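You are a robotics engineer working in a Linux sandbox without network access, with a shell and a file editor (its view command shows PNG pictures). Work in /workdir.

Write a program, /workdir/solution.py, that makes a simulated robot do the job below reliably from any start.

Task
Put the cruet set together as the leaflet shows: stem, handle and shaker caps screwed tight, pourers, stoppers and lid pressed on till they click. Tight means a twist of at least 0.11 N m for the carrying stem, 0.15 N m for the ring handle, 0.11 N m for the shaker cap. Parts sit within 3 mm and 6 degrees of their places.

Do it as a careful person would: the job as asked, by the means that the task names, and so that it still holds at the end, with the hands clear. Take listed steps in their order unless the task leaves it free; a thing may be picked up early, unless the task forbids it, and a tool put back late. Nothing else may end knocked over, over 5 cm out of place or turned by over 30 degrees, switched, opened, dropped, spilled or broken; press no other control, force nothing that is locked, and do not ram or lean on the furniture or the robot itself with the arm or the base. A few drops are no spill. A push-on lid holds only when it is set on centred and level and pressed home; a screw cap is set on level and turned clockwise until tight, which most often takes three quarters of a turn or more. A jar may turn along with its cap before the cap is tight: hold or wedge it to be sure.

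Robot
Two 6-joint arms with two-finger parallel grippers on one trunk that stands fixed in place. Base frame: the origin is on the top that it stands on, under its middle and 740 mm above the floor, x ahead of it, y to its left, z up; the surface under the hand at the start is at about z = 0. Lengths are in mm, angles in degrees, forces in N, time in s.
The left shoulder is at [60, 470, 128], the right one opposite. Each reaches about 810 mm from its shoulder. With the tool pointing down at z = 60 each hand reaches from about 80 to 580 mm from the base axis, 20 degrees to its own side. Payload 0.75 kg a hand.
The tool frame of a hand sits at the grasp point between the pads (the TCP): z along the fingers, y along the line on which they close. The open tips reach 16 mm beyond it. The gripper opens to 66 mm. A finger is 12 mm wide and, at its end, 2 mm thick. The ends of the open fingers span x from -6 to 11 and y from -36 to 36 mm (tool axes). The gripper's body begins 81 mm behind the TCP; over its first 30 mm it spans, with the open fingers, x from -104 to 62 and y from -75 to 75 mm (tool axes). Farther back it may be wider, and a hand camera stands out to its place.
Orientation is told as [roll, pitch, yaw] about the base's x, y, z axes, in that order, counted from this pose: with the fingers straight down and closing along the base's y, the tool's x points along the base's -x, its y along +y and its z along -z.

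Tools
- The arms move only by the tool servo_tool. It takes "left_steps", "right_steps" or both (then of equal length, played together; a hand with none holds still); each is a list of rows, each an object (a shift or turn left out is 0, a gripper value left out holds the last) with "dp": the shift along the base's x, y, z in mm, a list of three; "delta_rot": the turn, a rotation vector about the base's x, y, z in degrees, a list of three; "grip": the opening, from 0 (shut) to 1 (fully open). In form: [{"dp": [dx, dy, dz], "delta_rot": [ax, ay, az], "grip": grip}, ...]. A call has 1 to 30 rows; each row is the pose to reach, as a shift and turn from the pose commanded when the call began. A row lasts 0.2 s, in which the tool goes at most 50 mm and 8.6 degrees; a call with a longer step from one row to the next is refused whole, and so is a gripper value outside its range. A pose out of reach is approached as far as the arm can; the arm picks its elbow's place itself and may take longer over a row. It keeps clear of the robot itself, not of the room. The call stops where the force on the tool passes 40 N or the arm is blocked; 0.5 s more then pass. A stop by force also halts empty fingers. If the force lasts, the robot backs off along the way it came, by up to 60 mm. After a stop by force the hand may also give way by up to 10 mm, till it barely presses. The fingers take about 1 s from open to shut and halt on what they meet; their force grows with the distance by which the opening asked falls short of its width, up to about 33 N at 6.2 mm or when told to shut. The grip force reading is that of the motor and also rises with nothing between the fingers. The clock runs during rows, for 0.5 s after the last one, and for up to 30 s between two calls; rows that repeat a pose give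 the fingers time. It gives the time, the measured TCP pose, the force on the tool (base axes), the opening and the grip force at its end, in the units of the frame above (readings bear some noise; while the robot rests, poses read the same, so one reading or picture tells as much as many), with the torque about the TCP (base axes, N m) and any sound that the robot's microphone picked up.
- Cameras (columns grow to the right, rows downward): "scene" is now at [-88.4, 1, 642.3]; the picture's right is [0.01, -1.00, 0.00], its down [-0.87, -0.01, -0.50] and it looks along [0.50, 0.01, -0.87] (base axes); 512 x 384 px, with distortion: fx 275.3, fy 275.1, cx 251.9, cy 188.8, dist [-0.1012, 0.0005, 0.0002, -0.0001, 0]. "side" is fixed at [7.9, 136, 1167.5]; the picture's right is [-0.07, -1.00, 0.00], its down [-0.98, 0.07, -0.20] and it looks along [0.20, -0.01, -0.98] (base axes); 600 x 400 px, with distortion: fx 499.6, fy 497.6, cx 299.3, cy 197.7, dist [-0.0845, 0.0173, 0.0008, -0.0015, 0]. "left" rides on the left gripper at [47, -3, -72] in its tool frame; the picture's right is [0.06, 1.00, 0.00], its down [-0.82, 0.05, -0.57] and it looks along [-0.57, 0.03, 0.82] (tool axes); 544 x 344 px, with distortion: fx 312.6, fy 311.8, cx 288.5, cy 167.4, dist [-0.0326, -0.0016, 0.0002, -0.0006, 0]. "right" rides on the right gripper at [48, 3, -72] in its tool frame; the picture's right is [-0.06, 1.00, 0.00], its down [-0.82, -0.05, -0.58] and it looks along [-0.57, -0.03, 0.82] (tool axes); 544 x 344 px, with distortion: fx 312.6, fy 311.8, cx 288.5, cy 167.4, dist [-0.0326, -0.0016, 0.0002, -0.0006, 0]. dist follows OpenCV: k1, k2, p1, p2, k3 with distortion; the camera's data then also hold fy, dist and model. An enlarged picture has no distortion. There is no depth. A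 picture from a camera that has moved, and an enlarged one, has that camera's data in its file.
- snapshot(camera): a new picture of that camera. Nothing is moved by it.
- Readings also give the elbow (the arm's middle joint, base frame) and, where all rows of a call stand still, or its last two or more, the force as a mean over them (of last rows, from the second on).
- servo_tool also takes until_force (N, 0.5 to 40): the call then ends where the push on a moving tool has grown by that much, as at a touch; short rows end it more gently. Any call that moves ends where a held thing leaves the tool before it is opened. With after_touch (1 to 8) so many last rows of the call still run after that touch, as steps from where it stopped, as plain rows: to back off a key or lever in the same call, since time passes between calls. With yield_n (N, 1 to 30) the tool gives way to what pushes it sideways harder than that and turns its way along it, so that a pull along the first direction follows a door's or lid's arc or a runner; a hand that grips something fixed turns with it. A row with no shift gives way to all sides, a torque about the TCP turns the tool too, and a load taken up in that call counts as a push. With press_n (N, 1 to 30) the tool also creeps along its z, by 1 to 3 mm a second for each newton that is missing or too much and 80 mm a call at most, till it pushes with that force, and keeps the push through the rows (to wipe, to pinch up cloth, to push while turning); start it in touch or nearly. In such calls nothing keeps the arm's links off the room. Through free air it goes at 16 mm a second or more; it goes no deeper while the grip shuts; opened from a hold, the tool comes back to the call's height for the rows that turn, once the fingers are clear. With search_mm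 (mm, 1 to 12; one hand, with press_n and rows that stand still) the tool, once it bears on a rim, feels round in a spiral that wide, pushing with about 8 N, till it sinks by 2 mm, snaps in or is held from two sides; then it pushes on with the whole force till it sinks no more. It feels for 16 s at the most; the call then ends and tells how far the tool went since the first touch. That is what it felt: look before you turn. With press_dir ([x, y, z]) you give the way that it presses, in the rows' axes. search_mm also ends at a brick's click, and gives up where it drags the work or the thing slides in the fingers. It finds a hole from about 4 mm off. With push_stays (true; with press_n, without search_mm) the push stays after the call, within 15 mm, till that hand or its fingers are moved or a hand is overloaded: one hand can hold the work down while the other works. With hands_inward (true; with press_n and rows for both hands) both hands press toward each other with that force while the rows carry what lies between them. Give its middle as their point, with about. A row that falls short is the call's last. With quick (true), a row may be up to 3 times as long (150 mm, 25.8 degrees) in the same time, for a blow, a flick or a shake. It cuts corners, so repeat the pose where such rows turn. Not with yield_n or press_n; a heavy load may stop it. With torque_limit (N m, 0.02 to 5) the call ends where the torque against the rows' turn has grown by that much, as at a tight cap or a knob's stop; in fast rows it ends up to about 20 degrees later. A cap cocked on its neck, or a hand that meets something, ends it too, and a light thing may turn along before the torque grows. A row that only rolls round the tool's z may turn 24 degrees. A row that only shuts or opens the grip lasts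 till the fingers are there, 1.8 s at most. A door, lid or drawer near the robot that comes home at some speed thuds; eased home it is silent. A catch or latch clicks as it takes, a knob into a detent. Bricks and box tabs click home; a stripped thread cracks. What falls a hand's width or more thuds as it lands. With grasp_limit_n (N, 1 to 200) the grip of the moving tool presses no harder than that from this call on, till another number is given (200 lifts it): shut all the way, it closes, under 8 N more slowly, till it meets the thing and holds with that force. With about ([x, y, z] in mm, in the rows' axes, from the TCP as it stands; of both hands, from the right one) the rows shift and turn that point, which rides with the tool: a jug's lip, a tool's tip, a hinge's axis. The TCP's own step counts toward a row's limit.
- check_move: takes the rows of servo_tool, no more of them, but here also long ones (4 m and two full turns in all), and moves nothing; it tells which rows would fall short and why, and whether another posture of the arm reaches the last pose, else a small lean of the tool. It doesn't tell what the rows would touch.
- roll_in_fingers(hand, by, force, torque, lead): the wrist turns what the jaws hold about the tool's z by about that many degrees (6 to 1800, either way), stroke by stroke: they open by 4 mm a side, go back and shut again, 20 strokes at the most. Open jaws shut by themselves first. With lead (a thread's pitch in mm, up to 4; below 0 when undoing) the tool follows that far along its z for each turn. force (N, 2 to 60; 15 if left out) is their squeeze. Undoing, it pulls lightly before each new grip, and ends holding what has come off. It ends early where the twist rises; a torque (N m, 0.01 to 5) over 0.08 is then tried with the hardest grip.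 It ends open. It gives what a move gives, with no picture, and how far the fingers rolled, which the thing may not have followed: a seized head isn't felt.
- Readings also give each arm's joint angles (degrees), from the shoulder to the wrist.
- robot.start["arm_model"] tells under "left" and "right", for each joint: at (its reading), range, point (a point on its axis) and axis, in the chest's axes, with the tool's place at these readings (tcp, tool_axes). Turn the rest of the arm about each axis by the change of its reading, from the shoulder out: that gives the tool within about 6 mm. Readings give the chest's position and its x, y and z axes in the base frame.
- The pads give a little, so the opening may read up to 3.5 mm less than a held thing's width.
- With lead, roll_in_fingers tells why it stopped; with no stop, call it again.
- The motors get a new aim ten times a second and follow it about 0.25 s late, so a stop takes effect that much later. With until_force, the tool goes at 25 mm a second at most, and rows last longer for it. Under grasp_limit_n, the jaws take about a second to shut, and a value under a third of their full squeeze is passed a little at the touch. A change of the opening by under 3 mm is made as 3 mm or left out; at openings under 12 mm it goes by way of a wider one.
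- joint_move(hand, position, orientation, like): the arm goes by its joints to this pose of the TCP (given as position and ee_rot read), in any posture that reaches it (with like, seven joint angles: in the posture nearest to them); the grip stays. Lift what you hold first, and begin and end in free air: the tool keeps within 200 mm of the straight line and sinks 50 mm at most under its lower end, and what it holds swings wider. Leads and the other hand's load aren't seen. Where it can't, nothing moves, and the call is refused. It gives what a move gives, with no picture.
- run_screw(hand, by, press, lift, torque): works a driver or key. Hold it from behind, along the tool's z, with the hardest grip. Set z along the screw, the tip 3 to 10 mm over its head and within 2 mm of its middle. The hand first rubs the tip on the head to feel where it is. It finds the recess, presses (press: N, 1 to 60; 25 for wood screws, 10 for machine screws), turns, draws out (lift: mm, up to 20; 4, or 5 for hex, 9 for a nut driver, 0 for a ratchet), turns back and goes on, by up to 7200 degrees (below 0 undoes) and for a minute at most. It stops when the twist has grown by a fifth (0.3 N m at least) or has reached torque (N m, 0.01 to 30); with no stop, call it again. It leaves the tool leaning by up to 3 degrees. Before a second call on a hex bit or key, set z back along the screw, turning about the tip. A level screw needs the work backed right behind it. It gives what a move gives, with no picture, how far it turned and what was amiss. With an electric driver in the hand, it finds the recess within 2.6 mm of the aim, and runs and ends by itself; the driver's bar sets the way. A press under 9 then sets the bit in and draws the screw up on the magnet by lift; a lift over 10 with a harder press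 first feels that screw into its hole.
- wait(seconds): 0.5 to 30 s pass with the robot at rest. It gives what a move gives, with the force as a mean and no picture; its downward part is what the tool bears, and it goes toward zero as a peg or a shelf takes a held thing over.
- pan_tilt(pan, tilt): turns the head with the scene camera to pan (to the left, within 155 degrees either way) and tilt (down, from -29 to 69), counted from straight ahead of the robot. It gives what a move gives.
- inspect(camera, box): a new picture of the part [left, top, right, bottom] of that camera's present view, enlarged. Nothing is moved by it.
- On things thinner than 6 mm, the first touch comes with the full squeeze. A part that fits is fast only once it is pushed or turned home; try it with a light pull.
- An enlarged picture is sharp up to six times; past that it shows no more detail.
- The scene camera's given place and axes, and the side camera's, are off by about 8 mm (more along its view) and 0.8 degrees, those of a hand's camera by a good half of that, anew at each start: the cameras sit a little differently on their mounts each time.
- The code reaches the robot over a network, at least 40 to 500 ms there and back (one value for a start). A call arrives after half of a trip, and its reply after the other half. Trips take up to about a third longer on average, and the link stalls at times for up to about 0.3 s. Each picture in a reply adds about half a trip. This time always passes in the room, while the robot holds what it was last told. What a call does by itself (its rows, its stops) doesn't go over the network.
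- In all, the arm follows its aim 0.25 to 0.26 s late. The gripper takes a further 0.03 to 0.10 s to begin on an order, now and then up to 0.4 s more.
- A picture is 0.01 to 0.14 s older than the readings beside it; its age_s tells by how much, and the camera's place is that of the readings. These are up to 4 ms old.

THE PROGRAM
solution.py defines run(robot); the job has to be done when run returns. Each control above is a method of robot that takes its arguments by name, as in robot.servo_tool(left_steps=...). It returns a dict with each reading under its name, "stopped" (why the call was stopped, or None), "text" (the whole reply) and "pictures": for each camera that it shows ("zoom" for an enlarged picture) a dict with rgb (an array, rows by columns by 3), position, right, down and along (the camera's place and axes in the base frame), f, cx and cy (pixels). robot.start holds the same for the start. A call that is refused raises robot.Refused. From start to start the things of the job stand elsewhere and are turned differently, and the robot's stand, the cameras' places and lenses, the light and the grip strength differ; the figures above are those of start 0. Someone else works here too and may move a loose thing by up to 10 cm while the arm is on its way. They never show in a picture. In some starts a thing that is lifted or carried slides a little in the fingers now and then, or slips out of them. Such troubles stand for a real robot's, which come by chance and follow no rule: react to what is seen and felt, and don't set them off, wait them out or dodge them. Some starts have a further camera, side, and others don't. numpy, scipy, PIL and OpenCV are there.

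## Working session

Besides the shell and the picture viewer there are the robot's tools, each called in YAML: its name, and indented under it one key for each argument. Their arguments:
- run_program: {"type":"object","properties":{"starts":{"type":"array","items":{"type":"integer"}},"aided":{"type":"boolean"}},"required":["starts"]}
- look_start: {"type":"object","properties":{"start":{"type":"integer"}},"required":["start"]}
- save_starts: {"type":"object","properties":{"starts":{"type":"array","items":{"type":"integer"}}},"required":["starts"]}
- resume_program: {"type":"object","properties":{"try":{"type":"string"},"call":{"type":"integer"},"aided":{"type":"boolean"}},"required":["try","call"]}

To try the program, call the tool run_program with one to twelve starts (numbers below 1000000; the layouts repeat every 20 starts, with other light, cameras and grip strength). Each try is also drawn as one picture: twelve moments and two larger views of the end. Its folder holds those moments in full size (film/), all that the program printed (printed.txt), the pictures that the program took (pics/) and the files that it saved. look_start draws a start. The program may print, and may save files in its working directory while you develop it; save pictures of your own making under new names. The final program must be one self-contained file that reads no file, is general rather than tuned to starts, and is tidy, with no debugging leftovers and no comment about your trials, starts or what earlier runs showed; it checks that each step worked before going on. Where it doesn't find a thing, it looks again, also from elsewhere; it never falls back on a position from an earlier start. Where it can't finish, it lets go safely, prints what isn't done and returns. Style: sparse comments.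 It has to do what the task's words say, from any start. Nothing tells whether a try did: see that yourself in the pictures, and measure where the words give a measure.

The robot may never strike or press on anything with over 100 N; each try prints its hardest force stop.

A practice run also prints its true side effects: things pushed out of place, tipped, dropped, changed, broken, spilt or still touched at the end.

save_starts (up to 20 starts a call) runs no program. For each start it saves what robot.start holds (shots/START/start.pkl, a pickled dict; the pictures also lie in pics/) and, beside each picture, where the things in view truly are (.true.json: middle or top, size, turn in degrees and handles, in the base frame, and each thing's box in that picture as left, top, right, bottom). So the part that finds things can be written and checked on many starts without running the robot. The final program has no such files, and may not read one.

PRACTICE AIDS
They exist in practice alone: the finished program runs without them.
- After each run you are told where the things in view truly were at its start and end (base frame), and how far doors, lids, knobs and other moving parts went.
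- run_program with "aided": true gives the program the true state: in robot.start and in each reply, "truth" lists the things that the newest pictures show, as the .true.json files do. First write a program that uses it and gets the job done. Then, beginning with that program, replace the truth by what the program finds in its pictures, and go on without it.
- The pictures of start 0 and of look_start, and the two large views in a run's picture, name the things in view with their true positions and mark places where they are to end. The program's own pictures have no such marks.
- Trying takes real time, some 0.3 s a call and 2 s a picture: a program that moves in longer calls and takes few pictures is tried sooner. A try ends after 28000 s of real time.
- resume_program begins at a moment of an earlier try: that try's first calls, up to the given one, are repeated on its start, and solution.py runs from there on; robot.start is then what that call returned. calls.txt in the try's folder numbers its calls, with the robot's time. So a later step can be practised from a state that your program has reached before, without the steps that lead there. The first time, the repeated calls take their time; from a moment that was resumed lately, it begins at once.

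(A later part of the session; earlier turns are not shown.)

run_program:
  starts: [412,413,414,415,416,417,418,419,420,421,422,423]

```text
start 412: the program ran to its end; ended at 1345 s after 848 calls; force stops 0; side effects: none; picture: runs/040_start412/film.png
truly, at the start (base frame, mm): cruet block middle [265.0, -5.0, 23.0], turned -85.0 degrees; oil cruet middle [351.0, 297.0, 57.0], turned -87.0 degrees; vinegar cruet middle [355.0, -295.0, 50.0], turned -90.0 degrees; salt shaker middle [190.0, 304.0, 35.0], turned -87.0 degrees; pepper shaker middle [195.0, -310.0, 35.0], turned -90.0 degrees; toothpick pot middle [197.0, 182.0, 39.0], turned -87.0 degrees; carrying stem middle [371.0, 193.0, 69.0], turned -87.0 degrees; ring handle middle [370.0, -195.0, 34.0], turned -90.0 degrees; oil pourer middle [313.0, 237.0, 17.0], turned -176.0 degrees; oil stopper middle [273.0, 248.0, 15.0], turned -87.0 degrees; vinegar pourer middle [275.0, -310.0, 24.0], turned -90.0 degrees; vinegar stopper middle [275.0, -250.0, 15.0], turned -90.0 degrees; shaker cap middle [194.0, 244.0, 11.0], turned -87.0 degrees; shaker cap middle [195.0, -250.0, 11.0], turned -90.0 degrees; toothpick lid middle [195.0, -188.0, 14.0], turned -90.0 degrees; parts tray middle [278.0, 248.0, 9.0], turned -87.0 degrees
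truly, at the end (base frame, mm): cruet block middle [264.0, -9.0, 23.0], turned -87.0 degrees; oil cruet middle [298.0, 56.0, 66.0], turned -97.0 degrees; vinegar cruet middle [303.0, -70.0, 59.0], turned 167.0 degrees; salt shaker middle [228.0, 55.0, 44.0], turned -179.0 degrees; pepper shaker middle [234.0, -76.0, 44.0], turned 1.0 degrees; toothpick pot middle [232.0, -10.0, 48.0], turned 143.0 degrees; carrying stem middle [300.0, -7.0, 100.0], turned -144.0 degrees; ring handle middle [300.0, -7.0, 185.0], turned 76.0 degrees; oil pourer middle [298.0, 56.0, 125.0], turned 109.0 degrees; oil stopper middle [298.0, 56.0, 140.0], turned -168.0 degrees; vinegar pourer middle [303.0, -70.0, 112.0], turned -27.0 degrees; vinegar stopper middle [303.0, -70.0, 127.0], turned -136.0 degrees; shaker cap middle [228.0, 55.0, 72.0], turned -131.0 degrees; shaker cap middle [234.0, -76.0, 72.0], turned -89.0 degrees; toothpick lid middle [232.0, -10.0, 86.0], turned 48.0 degrees; parts tray middle [276.0, -253.0, 9.0], turned -90.0 degrees
The cruet set is put together.

start 413: the program ran to its end; ended at 1513 s after 946 calls; force stops 0; side effects: none; picture: runs/040_start413/film.png
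truly, at the start (base frame, mm): cruet block middle [325.0, 0.0, 23.0], turned -29.0 degrees; oil cruet middle [405.0, 295.0, 57.0], turned -90.0 degrees; vinegar cruet middle [405.0, -295.0, 50.0], turned -90.0 degrees; salt shaker middle [245.0, 310.0, 35.0], turned -90.0 degrees; pepper shaker middle [245.0, -310.0, 35.0], turned -90.0 degrees; toothpick pot middle [245.0, 188.0, 39.0], turned -90.0 degrees; carrying stem middle [420.0, 190.0, 69.0], turned -90.0 degrees; ring handle middle [420.0, -195.0, 34.0], turned -90.0 degrees; oil pourer middle [298.0, 314.0, 17.0], turned -122.0 degrees; oil stopper middle [385.0, 239.0, 12.0], turned -94.0 degrees; vinegar pourer middle [325.0, -310.0, 24.0], turned -90.0 degrees; vinegar stopper middle [365.0, -219.0, 12.0], turned 3.0 degrees; shaker cap middle [245.0, 250.0, 11.0], turned -90.0 degrees; shaker cap middle [245.0, -250.0, 11.0], turned -90.0 degrees; toothpick lid middle [245.0, -188.0, 14.0], turned -90.0 degrees; leaflet middle [616.0, 256.0, 133.0], turned -88.0 degrees
truly, at the end (base frame, mm): cruet block middle [325.0, 2.0, 23.0], turned -28.0 degrees; oil cruet middle [286.0, 64.0, 66.0], turned 44.0 degrees; vinegar cruet middle [397.0, 4.0, 59.0], turned 113.0 degrees; salt shaker middle [251.0, 4.0, 44.0], turned -120.0 degrees; pepper shaker middle [368.0, -58.0, 44.0], turned -120.0 degrees; toothpick pot middle [309.0, -27.0, 48.0], turned 118.0 degrees; carrying stem middle [342.0, 34.0, 100.0], turned -148.0 degrees; ring handle middle [342.0, 34.0, 185.0], turned -49.0 degrees; oil pourer middle [286.0, 64.0, 125.0], turned 90.0 degrees; oil stopper middle [286.0, 64.0, 140.0], turned 78.0 degrees; vinegar pourer middle [397.0, 4.0, 112.0], turned -119.0 degrees; vinegar stopper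 middle [397.0, 4.0, 127.0], turned 107.0 degrees; shaker cap middle [251.0, 4.0, 72.0], turned 57.0 degrees; shaker cap middle [368.0, -58.0, 72.0], turned 60.0 degrees; toothpick lid middle [309.0, -27.0, 85.0], turned -28.0 degrees; parts tray middle [327.0, -252.0, 9.0], turned -91.0 degrees
The cruet set is put together.

start 414: the program ran to its end; ended at 1704 s after 1124 calls; force stops 0; side effects: none; picture: runs/040_start414/film.png
truly, at the start (base frame, mm): cruet block middle [286.0, -49.0, 23.0], turned -24.0 degrees; oil cruet middle [402.0, 235.0, 57.0], turned -90.0 degrees; vinegar cruet middle [405.0, -345.0, 50.0], turned -90.0 degrees; salt shaker middle [242.0, 249.0, 35.0], turned -90.0 degrees; pepper shaker middle [245.0, -360.0, 35.0], turned -90.0 degrees; toothpick pot middle [243.0, 127.0, 39.0], turned -90.0 degrees; carrying stem middle [418.0, 130.0, 69.0], turned -90.0 degrees; ring handle middle [420.0, -245.0, 34.0], turned -90.0 degrees; oil pourer middle [342.0, 236.0, 17.0], turned 14.0 degrees; oil stopper middle [290.0, 238.0, 12.0], turned 110.0 degrees; vinegar pourer middle [297.0, -384.0, 17.0], turned -148.0 degrees; vinegar stopper middle [301.0, -308.0, 12.0], turned -103.0 degrees; shaker cap middle [242.0, 189.0, 11.0], turned -90.0 degrees; shaker cap middle [245.0, -300.0, 11.0], turned -90.0 degrees; toothpick lid middle [245.0, -238.0, 14.0], turned -90.0 degrees; parts tray middle [330.0, -300.0, 9.0], turned -90.0 degrees
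truly, at the end (base frame, mm): cruet block middle [285.0, -52.0, 23.0], turned -25.0 degrees; oil cruet middle [243.0, 6.0, 66.0], turned 42.0 degrees; vinegar cruet middle [359.0, -46.0, 59.0], turned 127.0 degrees; salt shaker middle [212.0, -54.0, 44.0], turned 63.0 degrees; pepper shaker middle [331.0, -110.0, 44.0], turned 153.0 degrees; toothpick pot middle [272.0, -81.0, 48.0], turned -99.0 degrees; carrying stem middle [301.0, -20.0, 100.0], turned -161.0 degrees; ring handle middle [301.0, -20.0, 185.0], turned -21.0 degrees; oil pourer middle [243.0, 6.0, 125.0], turned 179.0 degrees; oil stopper middle [243.0, 6.0, 140.0], turned 59.0 degrees; vinegar pourer middle [359.0, -46.0, 112.0], turned -153.0 degrees; vinegar stopper middle [359.0, -46.0, 127.0], turned -85.0 degrees; shaker cap middle [212.0, -54.0, 72.0], turned -147.0 degrees; shaker cap middle [331.0, -110.0, 72.0], turned 32.0 degrees; toothpick lid middle [272.0, -81.0, 86.0], turned -26.0 degrees; parts tray middle [330.0, -300.0, 9.0], turned -90.0 degrees
Setback: the oil pourer is not where it was seen
Setback: the oil pourer is not where it was seen
Setback: the oil pourer is not where it was seen
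Setback: the oil pourer is not where it was seen
The cruet set is put together.

start 415: the program ran to its end; ended at 1712 s after 1084 calls; force stops 0; side effects: none; picture: runs/040_start415/film.png
truly, at the start (base frame, mm): cruet block middle [325.0, 56.0, 23.0], turned 161.0 degrees; oil cruet middle [403.0, 305.0, 57.0], turned 42.0 degrees; vinegar cruet middle [397.0, -249.0, 50.0], turned -96.0 degrees; salt shaker middle [245.0, 360.0, 35.0], turned -90.0 degrees; pepper shaker middle [236.0, -246.0, 35.0], turned -96.0 degrees; toothpick pot middle [245.0, 238.0, 39.0], turned -90.0 degrees; carrying stem middle [420.0, 240.0, 69.0], turned -90.0 degrees; ring handle middle [423.0, -151.0, 34.0], turned -96.0 degrees; oil pourer middle [298.0, 379.0, 17.0], turned 116.0 degrees; oil stopper middle [326.0, 271.0, 12.0], turned -21.0 degrees; vinegar pourer middle [315.0, -255.0, 24.0], turned -96.0 degrees; vinegar stopper middle [320.0, -215.0, 12.0], turned 18.0 degrees; shaker cap middle [245.0, 300.0, 11.0], turned -90.0 degrees; shaker cap middle [243.0, -186.0, 11.0], turned -96.0 degrees; toothpick lid middle [249.0, -125.0, 14.0], turned -96.0 degrees; parts tray middle [327.0, -196.0, 9.0], turned -96.0 degrees
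truly, at the end (base frame, mm): cruet block middle [324.0, 56.0, 23.0], turned 161.0 degrees; oil cruet middle [373.0, 0.0, 66.0], turned 15.0 degrees; vinegar cruet middle [252.0, 43.0, 59.0], turned 49.0 degrees; salt shaker middle [397.0, 65.0, 44.0], turned 69.0 degrees; pepper shaker middle [272.0, 108.0, 44.0], turned -21.0 degrees; toothpick pot middle [335.0, 86.0, 48.0], turned -14.0 degrees; carrying stem middle [312.0, 22.0, 100.0], turned -155.0 degrees; ring handle middle [312.0, 22.0, 185.0], turned 161.0 degrees; oil pourer middle [373.0, 0.0, 125.0], turned 28.0 degrees; oil stopper middle [373.0, 0.0, 140.0], turned 100.0 degrees; vinegar pourer middle [252.0, 43.0, 112.0], turned -55.0 degrees; vinegar stopper middle [252.0, 43.0, 127.0], turned -161.0 degrees; shaker cap middle [397.0, 65.0, 72.0], turned -126.0 degrees; shaker cap middle [272.0, 108.0, 72.0], turned 62.0 degrees; toothpick lid middle [335.0, 86.0, 85.0], turned 156.0 degrees; parts tray middle [326.0, 302.0, 9.0], turned -90.0 degrees
The cruet set is put together.

start 416: the program ran to its end; ended at 1586 s after 1063 calls; force stops 0; side effects: none; picture: runs/040_start416/film.png
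truly, at the start (base frame, mm): cruet block middle [266.0, -66.0, 23.0], turned -12.0 degrees; oil cruet middle [350.0, 237.0, 57.0], turned -89.0 degrees; vinegar cruet middle [365.0, -341.0, 50.0], turned -87.0 degrees; salt shaker middle [190.0, 250.0, 35.0], turned -89.0 degrees; pepper shaker middle [206.0, -363.0, 35.0], turned -87.0 degrees; toothpick pot middle [191.0, 128.0, 39.0], turned -89.0 degrees; carrying stem middle [366.0, 132.0, 69.0], turned -89.0 degrees; ring handle middle [376.0, -240.0, 34.0], turned -87.0 degrees; oil pourer middle [320.0, 173.0, 17.0], turned -154.0 degrees; oil stopper middle [252.0, 241.0, 12.0], turned 48.0 degrees; vinegar pourer middle [286.0, -360.0, 24.0], turned -87.0 degrees; vinegar stopper middle [280.0, -272.0, 12.0], turned -172.0 degrees; shaker cap middle [190.0, 190.0, 11.0], turned -89.0 degrees; shaker cap middle [203.0, -303.0, 11.0], turned -87.0 degrees; toothpick lid middle [200.0, -241.0, 14.0], turned -87.0 degrees; parts tray middle [275.0, 191.0, 9.0], turned -89.0 degrees
truly, at the end (base frame, mm): cruet block middle [266.0, -66.0, 23.0], turned -11.0 degrees; oil cruet middle [210.0, -19.0, 66.0], turned 64.0 degrees; vinegar cruet middle [335.0, -42.0, 59.0], turned 154.0 degrees; salt shaker middle [194.0, -85.0, 44.0], turned -104.0 degrees; pepper shaker middle [324.0, -111.0, 44.0], turned 166.0 degrees; toothpick pot middle [259.0, -97.0, 48.0], turned -6.0 degrees; carrying stem middle [273.0, -31.0, 100.0], turned -162.0 degrees; ring handle middle [273.0, -31.0, 185.0], turned 167.0 degrees; oil pourer middle [210.0, -19.0, 125.0], turned 20.0 degrees; oil stopper middle [210.0, -19.0, 140.0], turned 28.0 degrees; vinegar pourer middle [335.0, -42.0, 112.0], turned -23.0 degrees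; vinegar stopper middle [335.0, -42.0, 127.0], turned -77.0 degrees; shaker cap middle [194.0, -85.0, 72.0], turned -133.0 degrees; shaker cap middle [324.0, -111.0, 72.0], turned 34.0 degrees; toothpick lid middle [259.0, -97.0, 86.0], turned -143.0 degrees; parts tray middle [285.0, -301.0, 9.0], turned -88.0 degrees
The cruet set is put together.

start 417: the program ran to its end; ended at 1574 s after 923 calls; force stops 0; side effects: none; picture: runs/040_start417/film.png
truly, at the start (base frame, mm): cruet block middle [342.0, -47.0, 23.0], turned -76.0 degrees; oil cruet middle [457.0, 249.0, 57.0], turned -90.0 degrees; vinegar cruet middle [455.0, -345.0, 50.0], turned -90.0 degrees; salt shaker middle [297.0, 264.0, 35.0], turned -90.0 degrees; pepper shaker middle [295.0, -360.0, 35.0], turned -90.0 degrees; toothpick pot middle [297.0, 142.0, 39.0], turned -90.0 degrees; carrying stem middle [472.0, 144.0, 69.0], turned -90.0 degrees; ring handle middle [470.0, -245.0, 34.0], turned -90.0 degrees; oil pourer middle [377.0, 264.0, 24.0], turned -90.0 degrees; oil stopper middle [377.0, 204.0, 15.0], turned -90.0 degrees; vinegar pourer middle [375.0, -360.0, 24.0], turned -90.0 degrees; vinegar stopper middle [364.0, -310.0, 12.0], turned 37.0 degrees; shaker cap middle [297.0, 204.0, 11.0], turned -90.0 degrees; shaker cap middle [295.0, -300.0, 11.0], turned -90.0 degrees; toothpick lid middle [295.0, -238.0, 14.0], turned -90.0 degrees; parts tray middle [380.0, -300.0, 9.0], turned -90.0 degrees
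truly, at the end (base frame, mm): cruet block middle [338.0, -54.0, 23.0], turned -79.0 degrees; oil cruet middle [362.0, 15.0, 66.0], turned -93.0 degrees; vinegar cruet middle [385.0, -111.0, 59.0], turned 174.0 degrees; salt shaker middle [293.0, 4.0, 44.0], turned -172.0 degrees; pepper shaker middle [318.0, -125.0, 44.0], turned 98.0 degrees; toothpick pot middle [306.0, -60.0, 48.0], turned 69.0 degrees; carrying stem middle [373.0, -48.0, 100.0], turned -169.0 degrees; ring handle middle [373.0, -48.0, 185.0], turned 92.0 degrees; oil pourer middle [362.0, 15.0, 125.0], turned 163.0 degrees; oil stopper middle [362.0, 15.0, 140.0], turned -128.0 degrees; vinegar pourer middle [385.0, -111.0, 112.0], turned 26.0 degrees; vinegar stopper middle [385.0, -111.0, 127.0], turned -81.0 degrees; shaker cap middle [293.0, 4.0, 72.0], turned 3.0 degrees; shaker cap middle [318.0, -125.0, 72.0], turned 9.0 degrees; toothpick lid middle [306.0, -59.0, 86.0], turned -64.0 degrees; parts tray middle [377.0, -301.0, 9.0], turned -90.0 degrees
Setback: the lid is not where it was seen
The cruet set is put together.

start 418: the program ran to its end; ended at 2789 s after 1680 calls; force stops 9, the hardest at 53 N; side effects: none; picture: runs/040_start418/film.png
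truly, at the start (base frame, mm): cruet block middle [296.0, -20.0, 23.0], turned -10.0 degrees; oil cruet middle [406.0, 245.0, 57.0], turned -89.0 degrees; vinegar cruet middle [402.0, -316.0, 50.0], turned -86.0 degrees; salt shaker middle [246.0, 257.0, 35.0], turned -89.0 degrees; pepper shaker middle [243.0, -344.0, 35.0], turned -86.0 degrees; toothpick pot middle [248.0, 135.0, 39.0], turned -89.0 degrees; carrying stem middle [423.0, 140.0, 69.0], turned -89.0 degrees; ring handle middle [409.0, -216.0, 34.0], turned -86.0 degrees; oil pourer middle [349.0, 236.0, 17.0], turned -90.0 degrees; oil stopper middle [356.0, 172.0, 12.0], turned -147.0 degrees; vinegar pourer middle [304.0, -320.0, 17.0], turned 100.0 degrees; vinegar stopper middle [344.0, -298.0, 12.0], turned -143.0 degrees; shaker cap middle [247.0, 197.0, 11.0], turned -89.0 degrees; shaker cap middle [239.0, -284.0, 11.0], turned -86.0 degrees; toothpick lid middle [234.0, -222.0, 14.0], turned -86.0 degrees; parts tray middle [332.0, 198.0, 9.0], turned -89.0 degrees
truly, at the end (base frame, mm): cruet block middle [305.0, -12.0, 23.0], turned -13.0 degrees; oil cruet middle [252.0, 39.0, 66.0], turned -126.0 degrees; vinegar cruet middle [374.0, 9.0, 59.0], turned 122.0 degrees; salt shaker middle [233.0, -29.0, 44.0], turned 164.0 degrees; pepper shaker middle [361.0, -59.0, 44.0], turned 165.0 degrees; toothpick pot middle [298.0, -44.0, 48.0], turned -112.0 degrees; carrying stem middle [313.0, 23.0, 100.0], turned -148.0 degrees; ring handle middle [313.0, 23.0, 185.0], turned -15.0 degrees; oil pourer middle [252.0, 39.0, 125.0], turned 159.0 degrees; oil stopper middle [252.0, 39.0, 140.0], turned -171.0 degrees; vinegar pourer middle [374.0, 9.0, 112.0], turned -79.0 degrees;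 vinegar stopper middle [374.0, 9.0, 127.0], turned -86.0 degrees; shaker cap middle [233.0, -29.0, 72.0], turned -141.0 degrees; shaker cap middle [361.0, -59.0, 72.0], turned 57.0 degrees; toothpick lid middle [298.0, -44.0, 86.0], turned -144.0 degrees; parts tray middle [320.0, -281.0, 9.0], turned -86.0 degrees
Setback: the block is not where it was seen
Setback: the left hand was stopped
Setback: the left hand was stopped
Setback: the left hand was stopped
Setback: the left hand was stopped
Setback: the left hand was stopped
Setback: the left hand was stopped
Setback: the left hand was stopped
Setback: the left hand was stopped
Setback: the left hand was stopped
Setback: the oil cruet does not go into its place
Setback: the block is not where it was seen
Setback: the salt cap is not where it was put
Setback: the ring has slipped out of the fingers
The cruet set is put together.

start 419: the program ran to its end; ended at 1696 s after 926 calls; force stops 0; side effects: none; picture: runs/040_start419/film.png
truly, at the start (base frame, mm): cruet block middle [271.0, -57.0, 23.0], turned -98.0 degrees; oil cruet middle [362.0, 243.0, 57.0], turned -95.0 degrees; vinegar cruet middle [355.0, -342.0, 50.0], turned -89.0 degrees; salt shaker middle [204.0, 272.0, 35.0], turned -95.0 degrees; pepper shaker middle [196.0, -360.0, 35.0], turned -89.0 degrees; toothpick pot middle [193.0, 151.0, 39.0], turned -95.0 degrees; carrying stem middle [368.0, 137.0, 69.0], turned -95.0 degrees; ring handle middle [368.0, -241.0, 34.0], turned -89.0 degrees; oil pourer middle [284.0, 265.0, 24.0], turned -95.0 degrees; oil stopper middle [279.0, 205.0, 15.0], turned -95.0 degrees; vinegar pourer middle [276.0, -358.0, 24.0], turned -89.0 degrees; vinegar stopper middle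 [317.0, -282.0, 12.0], turned -15.0 degrees; shaker cap middle [199.0, 212.0, 11.0], turned -95.0 degrees; shaker cap middle [194.0, -300.0, 11.0], turned -89.0 degrees; toothpick lid middle [193.0, -238.0, 14.0], turned -89.0 degrees; parts tray middle [284.0, 205.0, 9.0], turned -95.0 degrees
truly, at the end (base frame, mm): cruet block middle [271.0, -59.0, 23.0], turned -99.0 degrees; oil cruet middle [317.0, -2.0, 66.0], turned -122.0 degrees; vinegar cruet middle [298.0, -126.0, 59.0], turned 165.0 degrees; salt shaker middle [249.0, 11.0, 44.0], turned 169.0 degrees; pepper shaker middle [229.0, -119.0, 44.0], turned 79.0 degrees; toothpick pot middle [239.0, -54.0, 48.0], turned 79.0 degrees; carrying stem middle [307.0, -65.0, 100.0], turned 176.0 degrees; ring handle middle [307.0, -65.0, 185.0], turned 68.0 degrees; oil pourer middle [317.0, -2.0, 125.0], turned 166.0 degrees; oil stopper middle [317.0, -2.0, 140.0], turned -174.0 degrees; vinegar pourer middle [298.0, -126.0, 112.0], turned -137.0 degrees; vinegar stopper middle [298.0, -126.0, 127.0], turned -112.0 degrees; shaker cap middle [249.0, 11.0, 72.0], turned -150.0 degrees; shaker cap middle [229.0, -119.0, 72.0], turned -131.0 degrees; toothpick lid middle [239.0, -54.0, 85.0], turned 37.0 degrees; parts tray middle [279.0, -299.0, 9.0], turned -89.0 degrees
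The cruet set is put together.

start 420: the program ran to its end; ended at 1527 s after 992 calls; force stops 0; side effects: none; picture: runs/040_start420/film.png
truly, at the start (base frame, mm): cruet block middle [259.0, -60.0, 23.0], turned 4.0 degrees; oil cruet middle [358.0, 249.0, 57.0], turned -87.0 degrees; vinegar cruet middle [376.0, -329.0, 50.0], turned -82.0 degrees; salt shaker middle [197.0, 257.0, 35.0], turned -87.0 degrees; pepper shaker middle [220.0, -367.0, 35.0], turned -82.0 degrees; toothpick pot middle [203.0, 135.0, 39.0], turned -87.0 degrees; carrying stem middle [377.0, 145.0, 69.0], turned -87.0 degrees; ring handle middle [377.0, -228.0, 34.0], turned -82.0 degrees; oil pourer middle [277.0, 260.0, 24.0], turned -87.0 degrees; oil stopper middle [280.0, 200.0, 15.0], turned -87.0 degrees; vinegar pourer middle [277.0, -315.0, 17.0], turned -122.0 degrees; vinegar stopper middle [320.0, -310.0, 12.0], turned 105.0 degrees; shaker cap middle [200.0, 197.0, 11.0], turned -87.0 degrees; shaker cap middle [211.0, -308.0, 11.0], turned -82.0 degrees; toothpick lid middle [203.0, -247.0, 14.0], turned -82.0 degrees; leaflet middle [575.0, 264.0, 133.0], turned -89.0 degrees
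truly, at the end (base frame, mm): cruet block middle [258.0, -61.0, 23.0], turned 5.0 degrees; oil cruet middle [191.0, -31.0, 66.0], turned -7.0 degrees; vinegar cruet middle [318.0, -19.0, 59.0], turned 179.0 degrees; salt shaker middle [195.0, -100.0, 44.0], turned 93.0 degrees; pepper shaker middle [327.0, -88.0, 44.0], turned -177.0 degrees; toothpick pot middle [261.0, -93.0, 48.0], turned -85.0 degrees; carrying stem middle [255.0, -25.0, 100.0], turned -172.0 degrees; ring handle middle [255.0, -25.0, 185.0], turned -10.0 degrees; oil pourer middle [191.0, -31.0, 125.0], turned 172.0 degrees; oil stopper middle [191.0, -31.0, 140.0], turned -157.0 degrees; vinegar pourer middle [318.0, -19.0, 112.0], turned -53.0 degrees; vinegar stopper middle [318.0, -19.0, 127.0], turned -50.0 degrees; shaker cap middle [195.0, -100.0, 72.0], turned -130.0 degrees; shaker cap middle [327.0, -88.0, 72.0], turned 10.0 degrees; toothpick lid middle [261.0, -93.0, 85.0], turned -123.0 degrees; parts tray middle [295.0, -296.0, 9.0], turned -82.0 degrees
The cruet set is put together.

start 421: the program ran to its end; ended at 1948 s after 943 calls; force stops 0; side effects: none; picture: runs/040_start421/film.png
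truly, at the start (base frame, mm): cruet block middle [278.0, -37.0, 23.0], turned -88.0 degrees; oil cruet middle [355.0, 245.0, 57.0], turned -90.0 degrees; vinegar cruet middle [373.0, -315.0, 50.0], turned -88.0 degrees; salt shaker middle [195.0, 260.0, 35.0], turned -90.0 degrees; pepper shaker middle [214.0, -336.0, 35.0], turned -88.0 degrees; toothpick pot middle [195.0, 138.0, 39.0], turned -90.0 degrees; carrying stem middle [370.0, 140.0, 69.0], turned -90.0 degrees; ring handle middle [384.0, -214.0, 34.0], turned -88.0 degrees; oil pourer middle [275.0, 260.0, 24.0], turned -90.0 degrees; oil stopper middle [311.0, 171.0, 12.0], turned -174.0 degrees; vinegar pourer middle [262.0, -280.0, 17.0], turned -13.0 degrees; vinegar stopper middle [314.0, -293.0, 12.0], turned -124.0 degrees; shaker cap middle [195.0, 200.0, 11.0], turned -90.0 degrees; shaker cap middle [211.0, -276.0, 11.0], turned -88.0 degrees; toothpick lid middle [209.0, -214.0, 14.0], turned -88.0 degrees; parts tray middle [296.0, -273.0, 9.0], turned -88.0 degrees
truly, at the end (base frame, mm): cruet block middle [279.0, -39.0, 23.0], turned -89.0 degrees; oil cruet middle [315.0, 25.0, 66.0], turned -42.0 degrees; vinegar cruet middle [317.0, -101.0, 59.0], turned 154.0 degrees; salt shaker middle [246.0, 27.0, 44.0], turned 88.0 degrees; pepper shaker middle [247.0, -105.0, 44.0], turned -1.0 degrees; toothpick pot middle [246.0, -40.0, 48.0], turned 80.0 degrees; carrying stem middle [315.0, -38.0, 100.0], turned -163.0 degrees; ring handle middle [315.0, -38.0, 185.0], turned 76.0 degrees; oil pourer middle [315.0, 25.0, 125.0], turned 109.0 degrees; oil stopper middle [315.0, 25.0, 140.0], turned 78.0 degrees; vinegar pourer middle [317.0, -101.0, 112.0], turned -112.0 degrees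; vinegar stopper middle [317.0, -101.0, 127.0], turned 165.0 degrees; shaker cap middle [246.0, 27.0, 73.0], turned -147.0 degrees; shaker cap middle [247.0, -105.0, 72.0], turned -62.0 degrees; toothpick lid middle [246.0, -40.0, 85.0], turned 50.0 degrees; parts tray middle [296.0, -273.0, 9.0], turned -88.0 degrees
Setback: the pepper cap is not where it was seen
The cruet set is put together.

start 422: the program ran to its end; ended at 1678 s after 911 calls; force stops 0; side effects: none; picture: runs/040_start422/film.png
truly, at the start (base frame, mm): cruet block middle [350.0, -39.0, 23.0], turned -152.0 degrees; oil cruet middle [466.0, 252.0, 57.0], turned -91.0 degrees; vinegar cruet middle [455.0, -345.0, 50.0], turned -90.0 degrees; salt shaker middle [306.0, 269.0, 35.0], turned -91.0 degrees; pepper shaker middle [295.0, -360.0, 35.0], turned -90.0 degrees; toothpick pot middle [305.0, 147.0, 39.0], turned -91.0 degrees; carrying stem middle [480.0, 147.0, 69.0], turned -91.0 degrees; ring handle middle [470.0, -245.0, 34.0], turned -90.0 degrees; oil pourer middle [361.0, 276.0, 17.0], turned -141.0 degrees; oil stopper middle [420.0, 181.0, 12.0], turned 107.0 degrees; vinegar pourer middle [375.0, -360.0, 24.0], turned -90.0 degrees; vinegar stopper middle [427.0, -278.0, 12.0], turned 34.0 degrees; shaker cap middle [306.0, 209.0, 11.0], turned -91.0 degrees; shaker cap middle [295.0, -300.0, 11.0], turned -90.0 degrees; toothpick lid middle [295.0, -238.0, 14.0], turned -90.0 degrees; parts tray middle [391.0, 208.0, 9.0], turned -91.0 degrees
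truly, at the end (base frame, mm): cruet block middle [350.0, -40.0, 23.0], turned -153.0 degrees; oil cruet middle [422.0, -43.0, 66.0], turned -68.0 degrees; vinegar cruet middle [311.0, -100.0, 59.0], turned 8.0 degrees; salt shaker middle [394.0, 20.0, 44.0], turned -155.0 degrees; pepper shaker middle [277.0, -41.0, 44.0], turned 25.0 degrees; toothpick pot middle [335.0, -11.0, 48.0], turned 69.0 degrees; carrying stem middle [367.0, -72.0, 100.0], turned -168.0 degrees; ring handle middle [367.0, -72.0, 185.0], turned -151.0 degrees; oil pourer middle [422.0, -43.0, 125.0], turned 131.0 degrees; oil stopper middle [422.0, -43.0, 140.0], turned 58.0 degrees; vinegar pourer middle [311.0, -100.0, 112.0], turned -137.0 degrees; vinegar stopper middle [311.0, -100.0, 127.0], turned 177.0 degrees; shaker cap middle [394.0, 20.0, 72.0], turned 116.0 degrees; shaker cap middle [277.0, -41.0, 72.0], turned -110.0 degrees; toothpick lid middle [335.0, -10.0, 86.0], turned 74.0 degrees; parts tray middle [379.0, -300.0, 9.0], turned -90.0 degrees
The cruet set is put together.

start 423: the program ran to its end; ended at 1519 s after 959 calls; force stops 0; side effects: none; picture: runs/040_start423/film.png
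truly, at the start (base frame, mm): cruet block middle [169.0, 15.0, 23.0], turned -89.0 degrees; oil cruet middle [265.0, 267.0, 57.0], turned -113.0 degrees; vinegar cruet middle [259.0, -272.0, 50.0], turned -88.0 degrees; salt shaker middle [95.0, 310.0, 35.0], turned -90.0 degrees; pepper shaker middle [100.0, -293.0, 35.0], turned -88.0 degrees; toothpick pot middle [95.0, 188.0, 39.0], turned -90.0 degrees; carrying stem middle [270.0, 190.0, 69.0], turned -90.0 degrees; ring handle middle [270.0, -172.0, 34.0], turned -88.0 degrees; oil pourer middle [175.0, 310.0, 24.0], turned -90.0 degrees; oil stopper middle [147.0, 235.0, 12.0], turned 145.0 degrees; vinegar pourer middle [187.0, -264.0, 17.0], turned 7.0 degrees; vinegar stopper middle [200.0, -222.0, 12.0], turned -67.0 degrees; shaker cap middle [95.0, 250.0, 11.0], turned -90.0 degrees; shaker cap middle [97.0, -233.0, 11.0], turned -88.0 degrees; toothpick lid middle [95.0, -171.0, 14.0], turned -88.0 degrees; leaflet middle [456.0, 317.0, 133.0], turned -96.0 degrees
truly, at the end (base frame, mm): cruet block middle [169.0, 15.0, 23.0], turned -89.0 degrees; oil cruet middle [204.0, 78.0, 66.0], turned 95.0 degrees; vinegar cruet middle [206.0, -46.0, 59.0], turned 166.0 degrees; salt shaker middle [135.0, 81.0, 44.0], turned 178.0 degrees; pepper shaker middle [137.0, -51.0, 44.0], turned 178.0 degrees; toothpick pot middle [136.0, 15.0, 48.0], turned 44.0 degrees; carrying stem middle [205.0, 16.0, 100.0], turned -121.0 degrees; ring handle middle [205.0, 16.0, 185.0], turned -86.0 degrees; oil pourer middle [204.0, 78.0, 125.0], turned -88.0 degrees; oil stopper middle [204.0, 78.0, 140.0], turned 49.0 degrees; vinegar pourer middle [206.0, -46.0, 112.0], turned -112.0 degrees; vinegar stopper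 middle [206.0, -46.0, 127.0], turned -164.0 degrees; shaker cap middle [135.0, 81.0, 72.0], turned -58.0 degrees; shaker cap middle [137.0, -51.0, 72.0], turned -61.0 degrees; toothpick lid middle [136.0, 15.0, 85.0], turned 46.0 degrees; leaflet middle [456.0, 317.0, 133.0], turned -96.0 degrees
The cruet set is put together.
```

```bash
cd /workdir; cmp solution.py tmp/final_b.py && echo same; wc solution.py; ls runs/040_start418; cat runs/040_start418/printed.txt | head -60; wc -l runs/040_start418/calls.txt
```

```text
same
  2062  13803 104741 solution.py
calls.txt
film
film.png
pics
printed.txt
solution.py
Setback: the block is not where it was seen
Setback: the left hand was stopped
Setback: the left hand was stopped
Setback: the left hand was stopped
Setback: the left hand was stopped
Setback: the left hand was stopped
Setback: the left hand was stopped
Setback: the left hand was stopped
Setback: the left hand was stopped
Setback: the left hand was stopped
Setback: the oil cruet does not go into its place
Setback: the block is not where it was seen
Setback: the salt cap is not where it was put
Setback: the ring has slipped out of the fingers
The cruet set is put together.
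1680 runs/040_start418/calls.txt
```

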